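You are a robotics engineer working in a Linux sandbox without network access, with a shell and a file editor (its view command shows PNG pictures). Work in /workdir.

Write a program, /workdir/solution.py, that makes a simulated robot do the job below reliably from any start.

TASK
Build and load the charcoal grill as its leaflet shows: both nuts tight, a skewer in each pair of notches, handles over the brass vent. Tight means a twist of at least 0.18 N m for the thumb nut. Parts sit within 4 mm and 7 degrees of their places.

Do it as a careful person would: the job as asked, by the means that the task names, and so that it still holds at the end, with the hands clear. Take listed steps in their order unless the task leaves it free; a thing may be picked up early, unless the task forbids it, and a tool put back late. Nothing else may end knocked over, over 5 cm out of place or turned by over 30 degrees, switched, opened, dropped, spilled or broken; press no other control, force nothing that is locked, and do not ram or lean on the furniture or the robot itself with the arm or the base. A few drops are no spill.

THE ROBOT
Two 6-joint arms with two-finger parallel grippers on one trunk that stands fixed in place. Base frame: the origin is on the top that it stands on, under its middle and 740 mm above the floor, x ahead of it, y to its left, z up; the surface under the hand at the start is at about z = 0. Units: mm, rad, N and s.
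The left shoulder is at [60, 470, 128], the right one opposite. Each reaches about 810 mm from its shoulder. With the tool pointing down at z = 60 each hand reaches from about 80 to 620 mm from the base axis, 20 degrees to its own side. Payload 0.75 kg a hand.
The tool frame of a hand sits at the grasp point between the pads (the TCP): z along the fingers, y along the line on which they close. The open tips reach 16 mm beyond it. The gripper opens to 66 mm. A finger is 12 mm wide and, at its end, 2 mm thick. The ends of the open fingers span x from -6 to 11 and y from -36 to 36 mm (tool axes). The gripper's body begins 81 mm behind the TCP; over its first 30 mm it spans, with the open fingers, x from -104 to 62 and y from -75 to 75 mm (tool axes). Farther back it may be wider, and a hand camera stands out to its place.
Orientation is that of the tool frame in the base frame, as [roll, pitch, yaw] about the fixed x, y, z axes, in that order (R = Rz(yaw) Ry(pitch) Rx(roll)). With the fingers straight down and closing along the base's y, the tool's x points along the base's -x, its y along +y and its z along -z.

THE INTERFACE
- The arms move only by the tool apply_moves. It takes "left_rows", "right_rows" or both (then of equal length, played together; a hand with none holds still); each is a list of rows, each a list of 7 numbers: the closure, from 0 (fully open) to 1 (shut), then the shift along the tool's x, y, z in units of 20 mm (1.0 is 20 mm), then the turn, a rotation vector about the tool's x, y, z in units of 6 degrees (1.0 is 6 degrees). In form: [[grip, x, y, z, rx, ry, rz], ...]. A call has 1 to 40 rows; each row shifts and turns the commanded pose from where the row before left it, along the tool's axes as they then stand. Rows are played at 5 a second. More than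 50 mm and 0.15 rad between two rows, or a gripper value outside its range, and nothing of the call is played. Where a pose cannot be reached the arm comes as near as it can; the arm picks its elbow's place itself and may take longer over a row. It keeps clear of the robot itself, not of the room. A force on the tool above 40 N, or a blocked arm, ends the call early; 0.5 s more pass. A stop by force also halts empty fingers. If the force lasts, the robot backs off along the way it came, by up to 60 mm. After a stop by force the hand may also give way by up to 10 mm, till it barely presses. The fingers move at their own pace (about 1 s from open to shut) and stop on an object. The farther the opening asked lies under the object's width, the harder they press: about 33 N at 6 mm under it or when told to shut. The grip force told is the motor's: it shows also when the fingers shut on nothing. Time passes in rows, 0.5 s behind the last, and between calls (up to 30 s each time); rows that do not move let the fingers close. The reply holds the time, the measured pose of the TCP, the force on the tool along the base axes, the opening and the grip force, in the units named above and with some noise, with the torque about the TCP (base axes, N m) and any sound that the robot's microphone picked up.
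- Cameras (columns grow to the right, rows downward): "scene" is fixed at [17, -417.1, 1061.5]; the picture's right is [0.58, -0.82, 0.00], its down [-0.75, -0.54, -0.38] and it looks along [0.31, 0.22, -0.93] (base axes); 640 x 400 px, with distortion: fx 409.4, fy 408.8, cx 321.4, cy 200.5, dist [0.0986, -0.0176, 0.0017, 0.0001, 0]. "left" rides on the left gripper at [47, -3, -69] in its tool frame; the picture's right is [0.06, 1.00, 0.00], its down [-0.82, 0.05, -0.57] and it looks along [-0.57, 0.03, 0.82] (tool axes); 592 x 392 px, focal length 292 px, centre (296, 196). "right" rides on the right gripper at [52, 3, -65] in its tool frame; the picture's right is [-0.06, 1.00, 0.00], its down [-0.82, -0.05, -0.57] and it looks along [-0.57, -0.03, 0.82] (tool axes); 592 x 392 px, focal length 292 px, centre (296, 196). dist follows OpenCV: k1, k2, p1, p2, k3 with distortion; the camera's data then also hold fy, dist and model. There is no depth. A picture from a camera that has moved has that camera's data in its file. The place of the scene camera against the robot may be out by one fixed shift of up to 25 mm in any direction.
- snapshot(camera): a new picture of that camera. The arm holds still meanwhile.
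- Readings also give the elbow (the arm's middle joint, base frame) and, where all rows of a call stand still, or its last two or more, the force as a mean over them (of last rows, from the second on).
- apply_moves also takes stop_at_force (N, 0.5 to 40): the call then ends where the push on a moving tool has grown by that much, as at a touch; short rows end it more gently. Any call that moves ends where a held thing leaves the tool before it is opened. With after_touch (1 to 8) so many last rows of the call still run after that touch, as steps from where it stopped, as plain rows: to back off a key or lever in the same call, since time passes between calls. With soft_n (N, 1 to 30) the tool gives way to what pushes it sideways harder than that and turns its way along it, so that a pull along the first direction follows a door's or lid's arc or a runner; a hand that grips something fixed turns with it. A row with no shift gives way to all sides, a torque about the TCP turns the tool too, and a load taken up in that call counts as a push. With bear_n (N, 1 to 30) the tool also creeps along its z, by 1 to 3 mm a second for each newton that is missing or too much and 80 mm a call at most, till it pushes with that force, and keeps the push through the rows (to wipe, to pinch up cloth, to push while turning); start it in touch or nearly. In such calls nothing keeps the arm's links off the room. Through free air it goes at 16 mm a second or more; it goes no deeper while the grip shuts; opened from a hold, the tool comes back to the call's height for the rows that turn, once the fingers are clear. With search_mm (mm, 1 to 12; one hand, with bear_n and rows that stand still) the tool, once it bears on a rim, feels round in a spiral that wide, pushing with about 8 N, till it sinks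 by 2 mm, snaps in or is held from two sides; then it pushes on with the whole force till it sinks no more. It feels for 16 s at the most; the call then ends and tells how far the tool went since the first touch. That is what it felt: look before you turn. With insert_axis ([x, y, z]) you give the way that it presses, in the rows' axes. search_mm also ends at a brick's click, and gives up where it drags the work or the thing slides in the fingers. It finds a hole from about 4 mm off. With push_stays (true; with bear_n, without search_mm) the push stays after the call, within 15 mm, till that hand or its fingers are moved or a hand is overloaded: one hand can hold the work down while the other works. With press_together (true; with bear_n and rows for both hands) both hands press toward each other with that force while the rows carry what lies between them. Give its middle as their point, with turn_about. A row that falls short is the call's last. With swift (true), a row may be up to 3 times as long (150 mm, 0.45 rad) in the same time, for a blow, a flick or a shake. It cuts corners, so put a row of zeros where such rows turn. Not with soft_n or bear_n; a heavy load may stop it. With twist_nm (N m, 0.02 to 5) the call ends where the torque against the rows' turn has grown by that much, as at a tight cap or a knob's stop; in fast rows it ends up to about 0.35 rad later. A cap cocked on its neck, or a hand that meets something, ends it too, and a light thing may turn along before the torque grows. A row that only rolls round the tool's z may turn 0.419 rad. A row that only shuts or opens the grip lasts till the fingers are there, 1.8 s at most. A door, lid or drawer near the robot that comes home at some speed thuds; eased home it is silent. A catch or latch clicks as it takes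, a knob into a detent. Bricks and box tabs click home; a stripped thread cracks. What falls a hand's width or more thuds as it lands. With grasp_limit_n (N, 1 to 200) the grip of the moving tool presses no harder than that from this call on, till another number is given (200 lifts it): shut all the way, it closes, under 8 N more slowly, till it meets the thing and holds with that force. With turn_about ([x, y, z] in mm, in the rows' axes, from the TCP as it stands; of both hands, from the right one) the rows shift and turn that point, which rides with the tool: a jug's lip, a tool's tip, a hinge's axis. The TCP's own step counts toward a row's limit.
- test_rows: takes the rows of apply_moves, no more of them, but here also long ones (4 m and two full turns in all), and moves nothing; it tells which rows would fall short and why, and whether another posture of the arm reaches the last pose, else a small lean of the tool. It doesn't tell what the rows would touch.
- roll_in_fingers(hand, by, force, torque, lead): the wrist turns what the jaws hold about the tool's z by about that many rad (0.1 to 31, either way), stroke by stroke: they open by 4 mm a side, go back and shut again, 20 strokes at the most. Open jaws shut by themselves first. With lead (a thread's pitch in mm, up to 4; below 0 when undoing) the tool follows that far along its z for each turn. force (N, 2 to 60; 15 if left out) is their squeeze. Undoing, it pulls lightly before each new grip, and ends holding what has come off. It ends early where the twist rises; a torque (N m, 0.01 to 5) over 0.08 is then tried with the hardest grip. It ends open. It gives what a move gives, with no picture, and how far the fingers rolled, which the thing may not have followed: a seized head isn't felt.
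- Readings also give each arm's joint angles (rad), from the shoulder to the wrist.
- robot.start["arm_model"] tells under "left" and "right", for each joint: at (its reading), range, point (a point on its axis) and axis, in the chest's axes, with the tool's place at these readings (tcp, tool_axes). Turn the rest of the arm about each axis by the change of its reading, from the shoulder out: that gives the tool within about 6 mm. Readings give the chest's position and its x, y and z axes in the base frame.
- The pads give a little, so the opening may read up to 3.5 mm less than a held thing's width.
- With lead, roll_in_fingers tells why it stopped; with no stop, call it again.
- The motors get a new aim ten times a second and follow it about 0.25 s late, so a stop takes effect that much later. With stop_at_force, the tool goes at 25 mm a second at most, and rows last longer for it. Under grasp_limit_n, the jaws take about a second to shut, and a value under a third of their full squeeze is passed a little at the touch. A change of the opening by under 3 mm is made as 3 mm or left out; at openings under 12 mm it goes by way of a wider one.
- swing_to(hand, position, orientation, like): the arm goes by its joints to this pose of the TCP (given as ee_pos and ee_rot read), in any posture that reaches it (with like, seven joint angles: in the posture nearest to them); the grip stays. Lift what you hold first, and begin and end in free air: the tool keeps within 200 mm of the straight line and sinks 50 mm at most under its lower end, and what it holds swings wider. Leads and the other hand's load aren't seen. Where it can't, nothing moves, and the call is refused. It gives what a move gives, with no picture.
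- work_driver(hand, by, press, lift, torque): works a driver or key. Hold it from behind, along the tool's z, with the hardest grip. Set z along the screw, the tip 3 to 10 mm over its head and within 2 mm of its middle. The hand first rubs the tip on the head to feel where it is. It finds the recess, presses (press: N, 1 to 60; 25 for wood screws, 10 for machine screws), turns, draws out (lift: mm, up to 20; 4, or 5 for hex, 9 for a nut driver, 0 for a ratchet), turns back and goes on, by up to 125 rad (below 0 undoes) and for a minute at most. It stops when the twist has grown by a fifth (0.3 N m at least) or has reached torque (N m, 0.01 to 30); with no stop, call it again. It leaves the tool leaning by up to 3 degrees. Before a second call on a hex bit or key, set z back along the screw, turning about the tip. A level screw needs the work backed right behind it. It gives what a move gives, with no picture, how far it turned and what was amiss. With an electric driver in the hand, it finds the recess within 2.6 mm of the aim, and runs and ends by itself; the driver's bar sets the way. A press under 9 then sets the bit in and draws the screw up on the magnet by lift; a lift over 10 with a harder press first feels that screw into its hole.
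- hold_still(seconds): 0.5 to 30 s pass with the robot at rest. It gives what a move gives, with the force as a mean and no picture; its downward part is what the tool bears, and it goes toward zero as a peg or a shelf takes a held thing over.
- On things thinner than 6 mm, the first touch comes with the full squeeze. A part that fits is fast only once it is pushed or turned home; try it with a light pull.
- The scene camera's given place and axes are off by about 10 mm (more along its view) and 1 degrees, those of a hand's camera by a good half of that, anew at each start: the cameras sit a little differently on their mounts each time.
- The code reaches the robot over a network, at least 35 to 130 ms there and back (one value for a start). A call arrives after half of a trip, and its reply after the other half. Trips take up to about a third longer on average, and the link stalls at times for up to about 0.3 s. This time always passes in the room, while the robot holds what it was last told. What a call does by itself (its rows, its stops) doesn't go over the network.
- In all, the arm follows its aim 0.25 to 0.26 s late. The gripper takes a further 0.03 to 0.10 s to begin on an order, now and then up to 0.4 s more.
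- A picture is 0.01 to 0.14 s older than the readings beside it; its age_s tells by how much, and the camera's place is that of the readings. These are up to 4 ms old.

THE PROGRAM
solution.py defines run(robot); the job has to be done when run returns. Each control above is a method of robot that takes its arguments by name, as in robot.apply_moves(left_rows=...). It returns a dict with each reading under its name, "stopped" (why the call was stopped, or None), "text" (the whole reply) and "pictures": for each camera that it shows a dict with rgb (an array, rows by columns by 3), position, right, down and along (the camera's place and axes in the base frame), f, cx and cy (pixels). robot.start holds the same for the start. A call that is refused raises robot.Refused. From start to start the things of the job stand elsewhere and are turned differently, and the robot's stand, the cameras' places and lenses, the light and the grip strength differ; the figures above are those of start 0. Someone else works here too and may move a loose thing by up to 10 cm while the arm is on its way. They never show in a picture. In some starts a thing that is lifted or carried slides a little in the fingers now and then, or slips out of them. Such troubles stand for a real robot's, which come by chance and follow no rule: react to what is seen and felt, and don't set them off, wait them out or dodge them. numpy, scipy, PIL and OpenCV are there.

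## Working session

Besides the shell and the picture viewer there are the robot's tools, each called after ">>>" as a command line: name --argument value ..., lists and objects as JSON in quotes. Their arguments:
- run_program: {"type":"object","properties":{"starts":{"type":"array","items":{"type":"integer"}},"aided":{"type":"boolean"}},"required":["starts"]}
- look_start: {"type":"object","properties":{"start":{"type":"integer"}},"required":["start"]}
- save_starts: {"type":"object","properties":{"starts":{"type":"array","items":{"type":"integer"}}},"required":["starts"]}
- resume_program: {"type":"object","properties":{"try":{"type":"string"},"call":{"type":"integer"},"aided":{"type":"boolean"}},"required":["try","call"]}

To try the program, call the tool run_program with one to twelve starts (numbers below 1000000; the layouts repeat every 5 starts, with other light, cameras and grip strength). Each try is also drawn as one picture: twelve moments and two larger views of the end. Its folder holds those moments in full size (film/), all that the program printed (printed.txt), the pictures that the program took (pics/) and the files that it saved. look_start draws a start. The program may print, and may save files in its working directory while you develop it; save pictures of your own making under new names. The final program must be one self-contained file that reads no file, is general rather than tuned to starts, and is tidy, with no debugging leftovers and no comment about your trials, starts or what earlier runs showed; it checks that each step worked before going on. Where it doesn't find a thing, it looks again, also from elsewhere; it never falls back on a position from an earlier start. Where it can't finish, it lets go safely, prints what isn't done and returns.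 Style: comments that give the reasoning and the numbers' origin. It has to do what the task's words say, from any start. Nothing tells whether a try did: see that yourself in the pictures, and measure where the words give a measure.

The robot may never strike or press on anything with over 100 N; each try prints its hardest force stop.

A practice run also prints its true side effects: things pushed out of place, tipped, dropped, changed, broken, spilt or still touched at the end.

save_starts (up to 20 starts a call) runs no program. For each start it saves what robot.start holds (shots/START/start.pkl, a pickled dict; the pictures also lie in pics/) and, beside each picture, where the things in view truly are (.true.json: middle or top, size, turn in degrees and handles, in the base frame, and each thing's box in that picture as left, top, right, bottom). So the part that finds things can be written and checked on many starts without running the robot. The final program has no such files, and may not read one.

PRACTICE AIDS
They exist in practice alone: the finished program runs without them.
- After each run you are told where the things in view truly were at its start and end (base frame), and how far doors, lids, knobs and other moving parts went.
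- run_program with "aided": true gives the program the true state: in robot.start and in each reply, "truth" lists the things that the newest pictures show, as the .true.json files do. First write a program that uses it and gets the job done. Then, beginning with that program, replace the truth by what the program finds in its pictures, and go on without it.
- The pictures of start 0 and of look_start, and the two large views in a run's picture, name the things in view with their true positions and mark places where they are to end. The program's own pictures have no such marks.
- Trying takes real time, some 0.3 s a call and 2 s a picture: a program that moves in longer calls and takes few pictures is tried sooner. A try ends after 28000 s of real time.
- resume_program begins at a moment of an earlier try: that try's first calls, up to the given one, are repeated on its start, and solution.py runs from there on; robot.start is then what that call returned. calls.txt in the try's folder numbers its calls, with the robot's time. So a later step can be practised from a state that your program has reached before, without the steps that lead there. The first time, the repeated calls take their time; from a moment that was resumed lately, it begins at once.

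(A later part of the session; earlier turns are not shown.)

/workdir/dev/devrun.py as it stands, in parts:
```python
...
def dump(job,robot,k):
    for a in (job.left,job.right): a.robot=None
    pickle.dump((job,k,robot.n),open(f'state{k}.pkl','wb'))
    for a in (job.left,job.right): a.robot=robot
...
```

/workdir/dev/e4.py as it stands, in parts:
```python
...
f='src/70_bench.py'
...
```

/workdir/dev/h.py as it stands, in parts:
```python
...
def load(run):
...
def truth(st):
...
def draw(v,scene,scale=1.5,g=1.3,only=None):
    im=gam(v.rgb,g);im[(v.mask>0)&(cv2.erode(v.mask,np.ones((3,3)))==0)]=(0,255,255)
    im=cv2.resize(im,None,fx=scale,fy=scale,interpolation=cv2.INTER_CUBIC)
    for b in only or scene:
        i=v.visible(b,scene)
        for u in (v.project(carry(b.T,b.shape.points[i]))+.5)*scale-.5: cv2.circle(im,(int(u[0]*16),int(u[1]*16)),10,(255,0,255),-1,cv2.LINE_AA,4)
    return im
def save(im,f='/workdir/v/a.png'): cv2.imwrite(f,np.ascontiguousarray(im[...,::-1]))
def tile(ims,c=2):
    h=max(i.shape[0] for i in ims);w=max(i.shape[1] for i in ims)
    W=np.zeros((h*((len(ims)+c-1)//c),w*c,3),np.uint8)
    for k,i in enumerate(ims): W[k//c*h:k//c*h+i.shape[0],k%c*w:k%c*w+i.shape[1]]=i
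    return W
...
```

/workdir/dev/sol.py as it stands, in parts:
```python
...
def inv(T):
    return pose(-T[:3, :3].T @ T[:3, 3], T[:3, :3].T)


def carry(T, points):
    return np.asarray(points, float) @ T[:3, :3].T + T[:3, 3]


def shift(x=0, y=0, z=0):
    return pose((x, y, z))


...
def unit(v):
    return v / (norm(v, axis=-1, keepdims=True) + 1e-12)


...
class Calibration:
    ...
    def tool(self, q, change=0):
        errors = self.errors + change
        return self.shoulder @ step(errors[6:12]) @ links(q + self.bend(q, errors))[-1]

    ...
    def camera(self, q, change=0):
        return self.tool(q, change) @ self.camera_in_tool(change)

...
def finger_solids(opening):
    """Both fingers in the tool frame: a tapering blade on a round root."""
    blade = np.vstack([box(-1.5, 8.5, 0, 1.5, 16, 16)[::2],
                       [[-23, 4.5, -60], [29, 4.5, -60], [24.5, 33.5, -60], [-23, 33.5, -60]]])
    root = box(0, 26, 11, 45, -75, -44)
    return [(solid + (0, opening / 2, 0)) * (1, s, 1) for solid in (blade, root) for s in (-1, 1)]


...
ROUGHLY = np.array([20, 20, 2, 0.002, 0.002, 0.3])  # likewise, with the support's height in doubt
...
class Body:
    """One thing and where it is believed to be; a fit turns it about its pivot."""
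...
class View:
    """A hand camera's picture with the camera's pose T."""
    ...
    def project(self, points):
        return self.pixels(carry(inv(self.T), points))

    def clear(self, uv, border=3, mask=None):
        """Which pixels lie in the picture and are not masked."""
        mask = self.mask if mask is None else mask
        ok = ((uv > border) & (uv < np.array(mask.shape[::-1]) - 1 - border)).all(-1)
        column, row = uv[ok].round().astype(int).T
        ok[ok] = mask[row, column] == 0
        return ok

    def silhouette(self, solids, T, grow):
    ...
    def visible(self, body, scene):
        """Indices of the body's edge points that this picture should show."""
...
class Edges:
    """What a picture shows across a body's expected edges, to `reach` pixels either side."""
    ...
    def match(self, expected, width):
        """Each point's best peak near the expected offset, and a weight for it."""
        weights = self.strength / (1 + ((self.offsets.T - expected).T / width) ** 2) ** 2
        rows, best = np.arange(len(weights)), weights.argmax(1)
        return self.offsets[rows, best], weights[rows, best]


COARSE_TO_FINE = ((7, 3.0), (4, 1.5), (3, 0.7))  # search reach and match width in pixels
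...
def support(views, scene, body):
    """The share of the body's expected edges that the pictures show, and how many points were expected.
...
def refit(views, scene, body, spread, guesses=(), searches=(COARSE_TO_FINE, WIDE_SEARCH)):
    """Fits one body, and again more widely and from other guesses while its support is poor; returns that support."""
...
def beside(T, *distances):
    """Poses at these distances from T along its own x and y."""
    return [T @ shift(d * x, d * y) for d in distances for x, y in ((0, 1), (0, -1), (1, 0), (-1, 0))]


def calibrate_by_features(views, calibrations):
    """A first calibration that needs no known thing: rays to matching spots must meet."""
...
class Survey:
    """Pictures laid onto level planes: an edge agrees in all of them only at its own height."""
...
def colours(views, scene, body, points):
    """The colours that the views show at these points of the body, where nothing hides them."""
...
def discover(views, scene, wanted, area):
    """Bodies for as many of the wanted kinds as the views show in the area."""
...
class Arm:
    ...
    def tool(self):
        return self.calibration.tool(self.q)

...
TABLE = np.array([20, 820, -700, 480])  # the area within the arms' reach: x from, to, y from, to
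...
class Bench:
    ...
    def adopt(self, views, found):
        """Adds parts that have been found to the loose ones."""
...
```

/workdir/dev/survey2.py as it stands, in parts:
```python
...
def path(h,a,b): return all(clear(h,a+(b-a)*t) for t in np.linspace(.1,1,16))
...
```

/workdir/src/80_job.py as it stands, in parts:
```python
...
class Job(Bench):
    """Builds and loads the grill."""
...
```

```bash
cd /workdir && cat runs/080_start103/pics/127_left.json; ls runs/080_start103/pics | head -8; cat dev/build.py; cat dev/ed.py; sed -n 1,102p src/20_parts.py
```

```text
{"position": [165.0, 140.4, 179.2], "right": [0.0011, 0.9985, 0.0541], "down": [0.8054, -0.033, 0.5919], "along": [0.5928, 0.0429, -0.8042], "f": 291.5, "cx": 296.0, "cy": 196.0, "age_s": 0.024}000_left.json
000_left.png
000_right.json
000_right.png
000_scene.json
000_scene.png
006_right.json
006_right.png
import glob,os,re
def build(out='/workdir/dev/sol.py'):
    s=''.join(open(f).read() for f in sorted(glob.glob('/workdir/src/[0-9]*.py')))
    if out.endswith('sol.py'): s+='\n\ndef dbg(*a): print(*a)\ndef dbgv(*a): pass\n'
    else: s=re.sub(r'^ *dbgv?\(.*\n','',s,flags=re.M)
    if not os.path.exists(out) or open(out).read()!=s: open(out,'w').write(s)
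if __name__=='__main__':
    import sys; build(*sys.argv[1:])
def sub(f,a,b,n=1):
    f='/workdir/'+f;s=open(f).read(); assert s.count(a)>=1,(f,a); open(f,'w').write(s.replace(a,b,n))
def cut(f,a,b,new):
    """replace from the start of a up to (not including) b; b None = end"""
    f='/workdir/'+f;s=open(f).read();i=s.index(a);j=len(s) if b is None else s.index(b,i);open(f,'w').write(s[:i]+new+s[j:])


# ---------------------------------------------------------------- the kit
# Sizes are those of the kit's parts, in mm. Each part's frame lies under its middle.

def case_solids():
    solids = [box(-110.5, 110.5, -65.5, 65.5, 11, FLOOR),
              loft((-87.7, 87.7, -42.7, 42.7, FLOOR), (-87.7, 87.7, -42.7, 42.7, HEARTH - 2.2),
                   (-86.2, 86.2, -41.2, 41.2, HEARTH))]
    wall = ((3, 11), (3, RIM - 2), (1.7, RIM))  # its thickness at three heights
    for s in (-1, 1):
        solids += [loft(*[(-110.5, 110.5, s * 65.5, s * (65.5 - t), z) for t, z in wall]),
                   loft(*[(s * 110.5, s * (110.5 - t), -65.5, 65.5, z) for t, z in wall]),
                   box(s * 110.5, s * 136, -13.6, 13.6, 11, 20),
                   lathe(s * STUD_X, 0, (6.05, 20), (6.05, BRICK_TOP)),
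                   lathe(s * STUD_X, 0, (2.9, BRICK_TOP), (2.9, STUD_TOP - 0.5), sides=12)]
    return solids


def grate_solids():
    solids = []
    for s in (-1, 1):
        solids += [box(-86.5, 86.5, s * 34, s * 41.5, 0, 8), box(s * 79, s * 86.5, -34, 34, 0, 8)]
        solids += [box(s * x - 1.75, s * x + 1.75, -34, 34, 0, 18) for x in (17.5, 37.5, 72.5)]
        solids += [box(s * x - 2.75, s * x + 2.75, -34, 34, 0, 8) for x in (5.5, 27.5, 49.5, 60.5)]
    return solids


def log_solids():
    section = ((15, 13), (-15, 13), (7.5, 0), (-7.5, 0), (7.5, 26), (-7.5, 26))
    return [np.array([[x, y, z] for x in (-34.7, 34.7) for y, z in section])]


def clamp_solids():
    """Length along x; the pins lie toward +y and the hole, for whose rim a thin disc stands, toward -y."""
    solids = [box(-66.3, 66.3, -27.5, 27.5, 12, 15), lathe(0, -15.5, (3.9, 14), (3.9, 15.15), sides=24)]
    for s in (-1, 1):
        solids += [box(s * 63.3, s * 66.3, -27.5, 27.5, 0, 12),
                   lathe(s * PIN_Y, 15.5, (2.5, 15), (2.5, 25.5), (1.7, 27), sides=12)]
    return solids


def rest_solids():
    solids = [box(-88, 88, -7, 7, 0, 12)]
    solids += [box(s * 88, s * 104, t * 3.4, t * 7, 0, 12) for s in (-1, 1) for t in (-1, 1)]
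    gaps = (-90, *NOTCHES, 90)
    return solids + [loft((a + 3, b - 3, -3, 3, 12), (a + 8, b - 8, -3, 3, 20)) for a, b in zip(gaps, gaps[1:])]


def skewer_solids():
    """The frame lies under the middle cube; the handle points toward -x."""
    def rod(radius, x0, x1):
        return lathe(0, ROD, (radius, x0), (radius, x1), sides=12)[:, [2, 0, 1]]

    return ([box(x - 8.75, x + 8.75, -10.6, 10.6, 0.5, 20.5) for x in (-29, 0, 29)]
            + [rod(8.7, -20, 20), rod(2, -68.5, 69.5), box(-98.5, -68.5, -4.1, 4.1, 8.7, 12.3)])


FLOOR, HEARTH, RIM, BRICK_TOP, CLAMP_TOP, STUD_TOP = 16.5, 40.5, 62.5, 94.5, 97.3, 107
TRAY, ROD = 4, 10.5  # the skewers lie this high, on a tray, and their rods this much higher
STUD_X, PIN_Y, NOTCHES = 125, 54, (-63, -21, 21, 63)
PITCH, THREAD = 1.0, 6.7  # a nut goes down 1 mm a turn, and this far from where it first bites
TWIST = 0.23  # N m: safely over the 0.18 asked for, and under the 0.28 at which the pads slip on a nut
SHAPES = {
    "case": Shape(case_solids(), 4),
    "long brick": Shape([box(-53, 53, -9, 9, 0, 78)]),
    "short brick": Shape([box(-43, 43, -9, 9, 0, 78)]),
    "grate": Shape(grate_solids(), 5),
    "log": Shape(log_solids(), crease=70 * DEG),
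    "clamp": Shape(clamp_solids()),
    # A thin disc stands for the mouth of the nut's blind hole.
    "nut": Shape([lathe(0, 0, (12.8, 0), (12.8, 13), (10.2, 16), sides=32),
                  lathe(0, 0, (4, -0.15), (4, 1), sides=24)]),
    "rest": Shape(rest_solids()),
    "skewer": Shape(skewer_solids()),
    # An A3 sheet that leans back by 30 degrees; its frame lies at the middle of its foot.
    "leaflet": Shape([carry(turn(y=30 * DEG), box(0, 2, -210, 210, 0, 297))], 6),
    # The hand cameras see only a wall's foot; higher up, room is left for a window sill.
    "wall": Shape([box(0, 200, -900, 900, -100, 900), box(-60, 0, -900, 900, 370, 900)], 500),
    "room for hands": Shape([box(-70, 70, -90, 90, -110, 188)], 10),  # round a brick that lies flat
    "clutter": Shape([box(0, 900, -900, 900, -200, 0)], 500),
    "mast": Shape([lathe(0, 0, (55, 0), (55, 60), sides=8), lathe(0, 0, (30, 60), (30, 900), sides=8)], 30),
    "arm stand": Shape([lathe(0, 0, (105, 0), (105, 25), (70, 80), (70, 170))], 30),
}
ROLLS_ALIKE = {"long brick": 180, "short brick": 180, "skewer": 180, "log": 60}  # degrees about its x
FALLEN_NUT = [shift(z=16) @ turn(x=np.pi)] + [  # on its head, or on its rim
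    flat(0, 0, 12.8, yaw * DEG) @ turn(x=np.pi / 2) @ shift(z=-8) for yaw in range(0, 360, 30)]

# How a part is taken: where the fingertips go in its frame, the tool's turns about the vertical
# in degrees, the part's width between the fingers, the openings to come with, and, for a tight
# spot, how far the grip may slide along the part (mm) and lean across it (degrees).
Part = collections.namedtuple("Part", "mass tips turns width openings slide lean squeeze", defaults=[200])
PARTS = {
    "long brick": Part(0.15, (0, 0, 54), (0, 180), 18, (44, 30), 30, 6),
    "short brick": Part(0.12, (0, 0, 54), (0, 180), 18, (44, 30), 24, 6),
    "grate": Part(0.15, (0, 0, 10), (90, 270), 38.5, (52,), 20, 6),
    "log": Part(0.03, (0, 0, 8), (0, 180), 30, (50, 40), 20, 12),
    "clamp": Part(0.08, (0, 0, 4), (0, 180), 55, (66,), 40, 6),
    "nut": Part(0.03, (0, 0, 3), range(0, 360, 30), 25.6, (46, 34), 0, 0),
    "rest": Part(0.08, (0, 0, 2.5), (0, 180), 14, (34, 22), 76, 24),
    "skewer": Part(0.03, (-80, 0, 5), (0,), 8, (22,), 0, 24, 10),  # the full squeeze can break its handle
}
```

```bash
cd /workdir && cat > dev/resurvey.py <<'E'
"""Replays a run's first sweep from its pictures."""
from h import *
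import glob,re
def pics(run):
    F=sorted((f for f in glob.glob(f'/workdir/runs/{run}/pics/*.png') if 'scene' not in f),key=lambda s:int(os.path.basename(s).split('_')[0]))
    return F[2:]
def view(f,job,opening=66):
    p=json.load(open(f[:-3]+'json'));p['rgb']=cv2.imread(f)[...,::-1].copy()
    arm=job.left if 'left' in os.path.basename(f) else job.right
    v=View(p,arm.calibration);v.mask=v.silhouette(finger_solids(opening),arm.calibration.tool(v.q),4);v.name=os.path.basename(f);return v
class R:
    def __init__(s,st): s.start=pickle.load(open(f'/workdir/shots/{st}/start.pkl','rb'))
def first_sweep(run):
    n=0;t0=0
    for l in open(f'/workdir/runs/{run}/calls.txt'):
        a=l.split();t=float(a[1])
        if t-t0>14 and n>20: return n
        t0=t;n+=a[3]=='snapshot'
def begin(run):
    st=int(run.split('start')[1]);job=Job(R(st));F=pics(run);n=first_sweep(run)
    views=[view(f,job) for f in F[:n]]
    return job,views,st
def calibrated(run):
    job,views,st=begin(run);c=f'/workdir/runs/{run}/cal0.pkl';C=[job.right.calibration,job.left.calibration]
    if os.path.exists(c):
        E,room=pickle.load(open(c,'rb'))
        for a,e in zip(C,E): a.errors=e
        for v in views: v.T=v.calibration.camera(v.q)
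    else:
        calibrate_by_features(views,C);room=[(b.kind,b.T) for b in Survey(views,[],TABLE).room()];pickle.dump(([a.errors for a in C],room),open(c,'wb'))
    job.room[1:2]=[Body(*b) for b in room]
    return job,views,st
if __name__=='__main__':
  for run in sys.argv[1:]:
    job,views,st=calibrated(run);print('==',run,len(views))
    job.adopt(views,discover(views,job.loose+job.room[1:-1]+job.own_body,job.missing,TABLE))
    print('missing',job.missing)
E
cd dev; (python resurvey.py 080_start10{3,0,1,2,4} > /tmp/a1.txt &  python resurvey.py 080_start10{5,6,7,8,9} > /tmp/a2.txt; wait); cat /tmp/a1.txt /tmp/a2.txt | sed 's/np.float64//g; s/, /,/g' | cut -c1-140
```

```text
== 080_start103 30
case [(0.78,0.56),(0.36,0.4),(0.33,0.37),(0.32,0.36),(0.27,0.33)]
long brick [(0.58,0.58),(0.84,0.56),(0.18,0.43),(0.16,0.41),(0.85,0.4),(0.27,0.4),(0.66,0.35),(0.33,0.35)]
short brick [(0.34,0.49),(0.4,0.47),(0.78,0.45),(0.19,0.41),(0.15,0.39),(0.15,0.32)]
nut [(0.9,0.85),(0.88,0.83)]
skewer [(0.79,0.46),(0.81,0.45),(0.84,0.41),(0.83,0.33),(0.51,0.32),(0.32,0.31),(0.32,0.28),(0.35,0.28)]
clamp [(0.68,0.54),(0.78,0.46),(0.24,0.31),(0.31,0.3),(0.2,0.29),(0.25,0.28)]
rest [(0.84,0.64),(0.87,0.61),(0.34,0.48),(0.56,0.48),(0.44,0.46),(0.58,0.44)]
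grate [(0.84,0.37),(0.41,0.29),(0.44,0.29),(0.48,0.29),(0.34,0.23)]
log [(0.84,0.52),(0.82,0.51),(0.81,0.44),(0.34,0.38),(0.51,0.37),(0.5,0.36),(0.54,0.36)]
long brick [(0.58,0.58),(0.19,0.43),(0.16,0.41),(0.65,0.37),(0.14,0.34)]
short brick [(0.34,0.46),(0.38,0.43),(0.2,0.4),(0.14,0.37),(0.15,0.31)]
missing ['short brick']
== 080_start100 30
case [(0.75,0.55),(0.36,0.39),(0.33,0.36),(0.31,0.36),(0.28,0.33)]
long brick [(0.76,0.59),(0.74,0.57),(0.71,0.56),(0.7,0.47),(0.33,0.43),(0.2,0.42),(0.32,0.42),(0.31,0.41)]
short brick [(0.72,0.5),(0.6,0.43),(0.22,0.32),(0.16,0.32),(0.11,0.27),(0.22,0.22)]
nut [(0.84,0.57),(0.89,0.55)]
skewer [(0.79,0.46),(0.8,0.4),(0.82,0.39),(0.8,0.37),(0.46,0.32),(0.49,0.3),(0.45,0.3),(0.47,0.26)]
clamp [(0.67,0.58),(0.81,0.5),(0.25,0.32),(0.35,0.32),(0.3,0.31),(0.22,0.29)]
rest [(0.83,0.69),(0.84,0.69),(0.62,0.58),(0.41,0.57),(0.57,0.56)]
grate [(0.82,0.42),(0.51,0.39),(0.31,0.36),(0.64,0.32),(0.32,0.27)]
log [(0.87,0.66),(0.74,0.53),(0.84,0.5),(0.37,0.4),(0.34,0.4),(0.25,0.33),(0.22,0.33)]
short brick [(0.59,0.43),(0.16,0.31),(0.11,0.27),(0.22,0.21),(0.16,0.2)]
missing ['short brick']
== 080_start101 30
case [(0.88,0.51),(0.36,0.38),(0.41,0.37),(0.31,0.37),(0.34,0.34)]
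long brick [(0.78,0.51),(0.79,0.45),(0.32,0.45),(0.32,0.44),(0.36,0.42),(0.43,0.4),(0.28,0.39),(0.3,0.38)]
short brick [(0.8,0.54),(0.78,0.53),(0.29,0.38),(0.24,0.38),(0.23,0.37),(0.34,0.34)]
nut [(0.93,0.66),(0.9,0.59)]
skewer [(0.88,0.55),(0.87,0.53),(0.86,0.45),(0.87,0.38),(0.55,0.33),(0.33,0.29),(0.37,0.29),(0.5,0.28)]
clamp [(0.85,0.52),(0.74,0.49),(0.21,0.27),(0.28,0.27),(0.22,0.25),(0.39,0.24)]
rest [(0.89,0.57),(0.77,0.48),(0.45,0.44),(0.37,0.43),(0.4,0.41),(0.61,0.41)]
grate [(0.82,0.38),(0.49,0.3),(0.46,0.29),(0.4,0.26),(0.36,0.23)]
log [(0.8,0.59),(0.91,0.55),(0.32,0.42),(0.39,0.42),(0.92,0.41),(0.68,0.38),(0.5,0.33)]
long brick [(0.74,0.37),(0.82,0.32),(0.22,0.25),(0.23,0.24),(0.35,0.24),(0.44,0.22)]
missing []
== 080_start102 30
case [(0.81,0.59),(0.42,0.42),(0.36,0.38),(0.35,0.38),(0.3,0.34)]
long brick [(0.76,0.61),(0.83,0.59),(0.71,0.54),(0.73,0.49),(0.32,0.47),(0.32,0.44),(0.31,0.42),(0.36,0.41)]
short brick [(0.79,0.41),(0.78,0.38),(0.19,0.34),(0.16,0.27),(0.2,0.26),(0.21,0.25)]
nut [(0.92,0.71),(0.93,0.57)]
skewer [(0.9,0.49),(0.84,0.46),(0.87,0.44),(0.91,0.44),(0.52,0.34),(0.52,0.33),(0.42,0.31),(0.39,0.3)]
clamp [(0.82,0.46),(0.89,0.35),(0.31,0.31),(0.3,0.29),(0.2,0.26),(0.23,0.25)]
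rest [(0.86,0.67),(0.9,0.66),(0.37,0.53),(0.37,0.53),(0.4,0.51),(0.49,0.51)]
grate [(0.91,0.43),(0.52,0.32),(0.5,0.32)]
log [(0.9,0.61),(0.84,0.54),(0.86,0.48),(0.49,0.44),(0.31,0.41),(0.34,0.39),(0.34,0.34)]
missing []
== 080_start104 30
case [(0.77,0.57),(0.37,0.42),(0.39,0.42),(0.31,0.38),(0.37,0.37)]
long brick [(0.79,0.62),(0.75,0.58),(0.76,0.57),(0.29,0.47),(0.69,0.47),(0.25,0.44),(0.2,0.43),(0.28,0.41)]
short brick [(0.85,0.41),(0.25,0.33),(0.27,0.3),(0.3,0.29),(0.25,0.25)]
nut [(0.93,0.58),(0.91,0.58),(0.18,0.12),(0.21,0.12),(0.39,0.1)]
skewer [(0.83,0.44),(0.85,0.43),(0.84,0.42),(0.82,0.31),(0.5,0.31),(0.4,0.31),(0.46,0.28),(0.33,0.26)]
clamp [(0.75,0.51),(0.89,0.49),(0.37,0.32),(0.27,0.31),(0.22,0.3),(0.28,0.3)]
rest [(0.88,0.67),(0.85,0.62),(0.4,0.51),(0.38,0.5),(0.59,0.48),(0.52,0.45)]
grate [(0.71,0.38),(0.7,0.37),(0.41,0.35),(0.35,0.32),(0.47,0.32)]
log [(0.92,0.65),(0.87,0.55),(0.94,0.48),(0.38,0.44),(0.32,0.42),(0.7,0.38),(0.36,0.35)]
short brick [(0.25,0.33),(0.18,0.24),(0.12,0.22),(0.17,0.21)]
missing ['short brick']
== 080_start105 30
case [(0.74,0.56),(0.4,0.38),(0.36,0.37),(0.33,0.36),(0.29,0.32)]
long brick [(0.75,0.6),(0.78,0.57),(0.68,0.54),(0.68,0.5),(0.27,0.43),(0.34,0.43),(0.28,0.42),(0.35,0.42)]
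short brick [(0.68,0.4),(0.12,0.33),(0.78,0.31),(0.24,0.23),(0.17,0.21),(0.04,0.21)]
nut [(0.86,0.46),(0.91,0.45)]
skewer [(0.79,0.37),(0.76,0.37),(0.84,0.35),(0.79,0.34),(0.47,0.3),(0.47,0.3),(0.44,0.25),(0.46,0.23)]
clamp [(0.79,0.6),(0.89,0.5),(0.32,0.32),(0.35,0.31),(0.43,0.31),(0.23,0.3)]
rest [(0.84,0.68),(0.84,0.62),(0.44,0.57),(0.64,0.56),(0.59,0.55),(0.44,0.49)]
grate [(0.83,0.31),(0.52,0.31),(0.65,0.28),(0.31,0.27),(0.23,0.22)]
log [(0.85,0.59),(0.85,0.54),(0.87,0.5),(0.4,0.43),(0.33,0.39),(0.32,0.34),(0.23,0.32)]
missing []
== 080_start106 30
case [(0.84,0.57),(0.34,0.41),(0.39,0.4),(0.3,0.38),(0.28,0.36)]
long brick [(0.8,0.53),(0.81,0.52),(0.8,0.51),(0.34,0.47),(0.3,0.45),(0.36,0.43),(0.25,0.41),(0.34,0.4)]
short brick [(0.79,0.58),(0.78,0.55),(0.54,0.4),(0.23,0.4),(0.47,0.37),(0.26,0.37)]
nut [(0.86,0.71),(0.82,0.67)]
skewer [(0.89,0.54),(0.86,0.52),(0.88,0.48),(0.88,0.37),(0.52,0.32),(0.43,0.29),(0.31,0.29),(0.35,0.28)]
clamp [(0.82,0.52),(0.31,0.28),(0.29,0.27),(0.23,0.24),(0.36,0.23),(0.35,0.22)]
rest [(0.86,0.64),(0.72,0.51),(0.64,0.5),(0.63,0.49),(0.39,0.48),(0.38,0.46)]
grate [(0.7,0.38),(0.47,0.35),(0.47,0.33),(0.39,0.32),(0.33,0.28)]
log [(0.87,0.5),(0.76,0.47),(0.28,0.38),(0.34,0.36),(0.61,0.34),(0.75,0.31),(0.4,0.28)]
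long brick [(0.85,0.44),(0.35,0.36),(0.28,0.31),(0.47,0.29),(0.37,0.23)]
clamp [(0.17,0.17),(0.3,0.14),(0.3,0.12)]
missing ['clamp']
== 080_start107 30
case [(0.8,0.6),(0.41,0.42),(0.28,0.38),(0.34,0.38),(0.27,0.34)]
long brick [(0.76,0.61),(0.83,0.59),(0.76,0.57),(0.69,0.51),(0.27,0.46),(0.3,0.44),(0.83,0.43),(0.25,0.43)]
short brick [(0.69,0.49),(0.44,0.42),(0.73,0.4),(0.41,0.4),(0.17,0.36),(0.22,0.32)]
nut [(0.92,0.79),(0.93,0.7)]
skewer [(0.85,0.53),(0.87,0.5),(0.85,0.44),(0.91,0.44),(0.54,0.35),(0.5,0.34),(0.4,0.31),(0.42,0.3)]
clamp [(0.81,0.47),(0.84,0.36),(0.24,0.32),(0.26,0.3),(0.19,0.26),(0.23,0.26)]
rest [(0.87,0.69),(0.91,0.69),(0.4,0.54),(0.46,0.53),(0.38,0.53)]
grate [(0.9,0.42),(0.53,0.33),(0.45,0.31)]
log [(0.89,0.61),(0.86,0.51),(0.83,0.48),(0.48,0.44),(0.28,0.41),(0.35,0.35),(0.29,0.33)]
missing []
== 080_start108 30
case [(0.82,0.51),(0.35,0.36),(0.28,0.35),(0.31,0.32),(0.27,0.31)]
long brick [(0.8,0.59),(0.88,0.56),(0.66,0.49),(0.26,0.45),(0.62,0.45),(0.29,0.43),(0.28,0.43),(0.32,0.41)]
short brick [(0.85,0.5),(0.24,0.32),(0.4,0.31),(0.12,0.27),(0.79,0.26),(0.22,0.25)]
nut [(0.88,0.78),(0.92,0.75)]
skewer [(0.82,0.46),(0.84,0.44),(0.83,0.4),(0.83,0.38),(0.48,0.32),(0.32,0.31),(0.42,0.3),(0.38,0.29)]
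clamp [(0.9,0.58),(0.84,0.45),(0.28,0.31),(0.3,0.31),(0.28,0.3),(0.34,0.3)]
rest [(0.82,0.56),(0.83,0.55),(0.33,0.44),(0.36,0.44),(0.47,0.42),(0.5,0.42)]
grate [(0.84,0.43),(0.63,0.35),(0.42,0.32),(0.39,0.32),(0.61,0.28)]
log [(0.88,0.49),(0.84,0.49),(0.81,0.43),(0.53,0.37),(0.57,0.37),(0.54,0.37),(0.33,0.36)]
missing []
== 080_start109 30
case [(0.73,0.57),(0.28,0.4),(0.35,0.4),(0.3,0.39),(0.25,0.36)]
long brick [(0.81,0.61),(0.8,0.56),(0.74,0.53),(0.67,0.48),(0.31,0.42),(0.33,0.41),(0.22,0.4),(0.29,0.39)]
short brick [(0.77,0.46),(0.24,0.34),(0.24,0.32),(0.25,0.29),(0.18,0.26)]
nut [(0.87,0.75),(0.82,0.67)]
skewer [(0.8,0.44),(0.79,0.44),(0.78,0.42),(0.8,0.33),(0.36,0.3),(0.42,0.3),(0.3,0.27),(0.27,0.27)]
clamp [(0.7,0.48),(0.68,0.47),(0.3,0.31),(0.23,0.31),(0.18,0.3),(0.3,0.29)]
rest [(0.8,0.69),(0.79,0.63),(0.37,0.54),(0.55,0.51),(0.33,0.49)]
grate [(0.85,0.46),(0.43,0.4),(0.61,0.37),(0.3,0.33),(0.39,0.3)]
log [(0.8,0.6),(0.8,0.53),(0.31,0.42),(0.77,0.41),(0.62,0.4),(0.29,0.39),(0.32,0.33)]
short brick [(0.24,0.34),(0.15,0.25),(0.16,0.25),(0.77,0.23)]
missing []
```

```bash
cd /workdir && cat > dev/rs2.py <<'E'
from resurvey import *
sol.dbg=lambda *a:None
def parts(views,scene,body):
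    out=[]
    for v in views:
        i=v.visible(body,scene)
        if not len(i): continue
        sh=body.shape;eye=carry(inv(body.T),v.T[:3,3]);r=unit(sh.points[i]-eye)
        cre=((r*sh.left[i]).sum(1)<0)&((r*sh.right[i]).sum(1)<0)
        f=Edges(v,body,i,3).match(0,1.5)[1]>0.17
        uv=v.project(carry(body.T,sh.points[i]))
        glare=cv2.erode((v.rgb.max(-1)>245).astype(np.uint8),np.ones((5,5)))
        out.append(np.c_[f,cre,~v.clear(uv,mask=glare)])
    return np.vstack(out) if out else np.zeros((1,3),bool)
for run in sys.argv[1:]:
    job,views,st=calibrated(run);print('==',run)
    TR=truth(st);known=job.room[1:-1]+job.own_body
    known+=discover(views,known,['case'],TABLE)
    real=[]
    for b in TR:
        if 'brick' in b.kind: real.append(b)
    for b in real: refit(views,known+real,b,ROUGHLY,beside(b.T,6,12))
    for b in real:
        sc=known+[o for o in real if o is not b]
        P=parts(views,sc,b);h=b.shape.high
        pts=np.array([(x,y,z) for x in np.linspace(-h[0]+8,h[0]-8,5) for y,z in((0,78.1),(9.1,60),(-9.1,60),(9.1,30),(-9.1,30))])
        c=np.log(colours(views,sc,b,pts)+4);red=c[:,0]-c[:,1];blue=c[:,2]-c[:,1]
        o=Body('long brick' if 'short' in b.kind else 'short brick',b.T@shift(10));w=refit(views,sc,o,ROUGHLY,[b.T@shift(-10)],[COARSE_TO_FINE])
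        print(b.kind[:5],'%.2f'%support(views,sc,b)[0],'sil %.2f cre %.2f glare %.2f unglared %.2f'%(P[~P[:,1],0].mean(),P[P[:,1],0].mean(),P[P[:,1],2].mean(),P[P[:,1]&~P[:,2],0].mean()),'wrong %.2f'%w,'red',np.percentile(red,[15,50,85]))
E
cd dev; (python rs2.py 080_start10{3,0,1,2,4} > /tmp/a1.txt &  python rs2.py 080_start10{5,6,7,8,9} > /tmp/a2.txt; wait); cat /tmp/a1.txt /tmp/a2.txt
```

```text
== 080_start103
long  0.59 sil 0.60 cre 0.69 glare 0.00 unglared 0.69 wrong 0.40 red [-0.    0.04  0.06]
long  0.63 sil 0.70 cre 0.82 glare 0.00 unglared 0.82 wrong 0.37 red [0.   0.06 0.08]
long  0.87 sil 0.84 cre 0.99 glare 0.00 unglared 0.99 wrong 0.51 red [0.04 0.07 0.08]
long  0.70 sil 0.68 cre 0.92 glare 0.00 unglared 0.92 wrong 0.44 red [0.01 0.06 0.1 ]
short 0.70 sil 0.78 cre 0.79 glare 0.02 unglared 0.80 wrong 0.42 red [0.14 0.38 0.43]
short 0.79 sil 0.79 cre 0.88 glare 0.00 unglared 0.88 wrong 0.37 red [0.31 0.4  0.44]
== 080_start100
long  0.82 sil 0.86 cre 0.83 glare 0.00 unglared 0.83 wrong 0.51 red [0.02 0.08 0.12]
long  0.79 sil 0.80 cre 0.89 glare 0.00 unglared 0.89 wrong 0.46 red [0.03 0.11 0.16]
long  0.86 sil 0.86 cre 0.90 glare 0.00 unglared 0.90 wrong 0.50 red [0.04 0.09 0.12]
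long  0.84 sil 0.86 cre 0.88 glare 0.00 unglared 0.88 wrong 0.52 red [0.05 0.11 0.14]
short 0.60 sil 0.68 cre 0.75 glare 0.00 unglared 0.75 wrong 0.34 red [0.35 0.44 0.47]
short 0.72 sil 0.80 cre 0.68 glare 0.00 unglared 0.68 wrong 0.31 red [0.34 0.43 0.47]
== 080_start101
long  0.86 sil 0.88 cre 0.89 glare 0.00 unglared 0.89 wrong 0.59 red [0.04 0.11 0.14]
long  0.85 sil 0.83 cre 0.95 glare 0.00 unglared 0.95 wrong 0.56 red [0.05 0.13 0.17]
long  0.85 sil 0.84 cre 0.97 glare 0.00 unglared 0.97 wrong 0.48 red [0.09 0.13 0.15]
long  0.76 sil 0.76 cre 0.90 glare 0.00 unglared 0.90 wrong 0.55 red [0.06 0.13 0.16]
short 0.80 sil 0.82 cre 0.86 glare 0.00 unglared 0.86 wrong 0.44 red [0.37 0.47 0.5 ]
short 0.86 sil 0.88 cre 0.91 glare 0.00 unglared 0.91 wrong 0.38 red [0.41 0.48 0.51]
== 080_start102
long  0.85 sil 0.84 cre 0.91 glare 0.00 unglared 0.91 wrong 0.57 red [-0.    0.07  0.14]
long  0.83 sil 0.84 cre 0.88 glare 0.00 unglared 0.88 wrong 0.46 red [-0.    0.11  0.2 ]
long  0.91 sil 0.89 cre 1.00 glare 0.00 unglared 1.00 wrong 0.53 red [-0.01  0.07  0.14]
long  0.82 sil 0.82 cre 0.92 glare 0.00 unglared 0.92 wrong 0.51 red [0.   0.12 0.16]
short 0.79 sil 0.83 cre 0.84 glare 0.00 unglared 0.84 wrong 0.39 red [0.22 0.42 0.5 ]
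short 0.79 sil 0.83 cre 0.94 glare 0.00 unglared 0.94 wrong 0.34 red [0.24 0.46 0.49]
== 080_start104
long  0.84 sil 0.87 cre 0.85 glare 0.06 unglared 0.90 wrong 0.47 red [-0.    0.06  0.1 ]
long  0.91 sil 0.93 cre 0.96 glare 0.00 unglared 0.96 wrong 0.55 red [-0.02  0.05  0.09]
long  0.83 sil 0.85 cre 0.84 glare 0.00 unglared 0.84 wrong 0.49 red [-0.01  0.09  0.14]
short 0.73 sil 0.82 cre 0.76 glare 0.04 unglared 0.78 wrong 0.39 red [0.21 0.41 0.45]
short 0.85 sil 0.87 cre 0.96 glare 0.00 unglared 0.96 wrong 0.41 red [0.21 0.4  0.44]
long  0.76 sil 0.87 cre 0.66 glare 0.17 unglared 0.79 wrong 0.45 red [-0.01  0.03  0.06]
== 080_start105
long  0.83 sil 0.82 cre 0.94 glare 0.00 unglared 0.95 wrong 0.49 red [0.   0.04 0.07]
long  0.78 sil 0.81 cre 0.89 glare 0.00 unglared 0.89 wrong 0.44 red [0.01 0.07 0.11]
long  0.92 sil 0.92 cre 0.96 glare 0.00 unglared 0.96 wrong 0.56 red [0.04 0.05 0.08]
long  0.85 sil 0.85 cre 0.98 glare 0.00 unglared 0.98 wrong 0.52 red [0.04 0.09 0.1 ]
short 0.68 sil 0.71 cre 0.83 glare 0.00 unglared 0.83 wrong 0.32 red [0.33 0.41 0.42]
short 0.80 sil 0.81 cre 0.95 glare 0.00 unglared 0.95 wrong 0.36 red [0.34 0.41 0.44]
== 080_start106
long  0.85 sil 0.92 cre 0.82 glare 0.00 unglared 0.82 wrong 0.57 red [0.01 0.05 0.12]
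long  0.85 sil 0.87 cre 0.86 glare 0.00 unglared 0.86 wrong 0.60 red [0.01 0.08 0.15]
long  0.85 sil 0.87 cre 0.89 glare 0.00 unglared 0.89 wrong 0.47 red [0.04 0.07 0.15]
long  0.82 sil 0.88 cre 0.85 glare 0.00 unglared 0.85 wrong 0.50 red [0.05 0.09 0.15]
short 0.78 sil 0.87 cre 0.65 glare 0.00 unglared 0.65 wrong 0.36 red [0.32 0.41 0.45]
short 0.84 sil 0.83 cre 0.95 glare 0.00 unglared 0.95 wrong 0.33 red [0.37 0.42 0.47]
== 080_start107
long  0.84 sil 0.85 cre 0.89 glare 0.00 unglared 0.89 wrong 0.58 red [0.06 0.1  0.13]
long  0.80 sil 0.82 cre 0.84 glare 0.00 unglared 0.84 wrong 0.47 red [0.06 0.13 0.19]
long  0.90 sil 0.88 cre 1.00 glare 0.00 unglared 1.00 wrong 0.60 red [0.07 0.11 0.13]
long  0.86 sil 0.84 cre 0.98 glare 0.00 unglared 0.98 wrong 0.52 red [0.08 0.12 0.17]
short 0.79 sil 0.79 cre 0.85 glare 0.00 unglared 0.85 wrong 0.34 red [0.34 0.42 0.5 ]
short 0.78 sil 0.80 cre 0.86 glare 0.00 unglared 0.86 wrong 0.32 red [0.38 0.45 0.49]
== 080_start108
long  0.77 sil 0.79 cre 0.94 glare 0.00 unglared 0.94 wrong 0.53 red [-0.    0.03  0.08]
long  0.70 sil 0.75 cre 0.76 glare 0.00 unglared 0.76 wrong 0.34 red [0.03 0.05 0.11]
long  0.91 sil 0.91 cre 0.98 glare 0.00 unglared 0.98 wrong 0.52 red [0.02 0.05 0.09]
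long  0.72 sil 0.72 cre 0.95 glare 0.00 unglared 0.95 wrong 0.40 red [0.03 0.07 0.14]
short 0.81 sil 0.85 cre 0.92 glare 0.00 unglared 0.92 wrong 0.40 red [0.31 0.41 0.44]
short 0.85 sil 0.86 cre 0.92 glare 0.00 unglared 0.92 wrong 0.49 red [0.35 0.42 0.45]
== 080_start109
long  0.86 sil 0.93 cre 0.82 glare 0.00 unglared 0.82 wrong 0.51 red [0.02 0.06 0.19]
long  0.92 sil 0.96 cre 0.93 glare 0.00 unglared 0.93 wrong 0.55 red [0.04 0.07 0.1 ]
long  0.83 sil 0.84 cre 0.90 glare 0.00 unglared 0.90 wrong 0.49 red [0.06 0.1  0.14]
short 0.77 sil 0.81 cre 0.75 glare 0.00 unglared 0.75 wrong 0.35 red [0.33 0.42 0.49]
short 0.77 sil 0.75 cre 0.91 glare 0.00 unglared 0.91 wrong 0.36 red [0.34 0.43 0.51]
long  0.75 sil 0.83 cre 0.83 glare 0.00 unglared 0.83 wrong 0.46 red [0.02 0.06 0.11]
```

```bash
cd /workdir && cat > dev/rs3.py <<'E'
from resurvey import *
sol.dbg=lambda *a:None
run='080_start103'
job,views,st=calibrated(run)
TR=truth(st);known=job.room[1:-1]+job.own_body
known+=discover(views,known,['case'],TABLE)
real=[b for b in TR if 'brick' in b.kind]
for b in real: refit(views,known+real,b,ROUGHLY,beside(b.T,6,12))
b=real[0];sc=known+real[1:];ims=[];print(b.T[:3,3])
for v in views:
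    s,n=support([v],sc,b)
    if n>30:
        print(v.name,round(s,2),n,v.rgb.max((0,1)))
        im=draw(v,sc+[b],2,1,[b]);c=(v.project(carry(b.T,b.shape.points[v.visible(b,sc)])).mean(0)*2).astype(int)
        x=np.clip(c[0]-180,0,im.shape[1]-360);y=np.clip(c[1]-150,0,im.shape[0]-300);im=np.ascontiguousarray(im[y:y+300,x:x+360])
        cv2.putText(im,v.name+' %.2f'%s,(3,14),0,.5,(255,255,0));ims.append(im)
save(tile(ims[:12],4))
E
cd dev; python rs3.py
```

```text
[184.05  41.36  -3.31]
031_right.png 0.31 58 [255 255 255]
042_right.png 0.19 81 [255 255 255]
045_right.png 0.3 114 [255 255 255]
048_right.png 0.66 171 [255 255 255]
050_right.png 0.14 140 [255 253 242]
053_right.png 0.31 42 [255 255 255]
060_left.png 0.76 130 [255 255 255]
065_left.png 0.63 136 [254 255 255]
068_left.png 0.94 86 [255 255 255]
071_left.png 0.21 62 [255 255 255]
073_left.png 0.76 201 [255 255 255]
076_left.png 0.98 67 [255 255 255]
080_left.png 0.61 121 [255 255 255]
```

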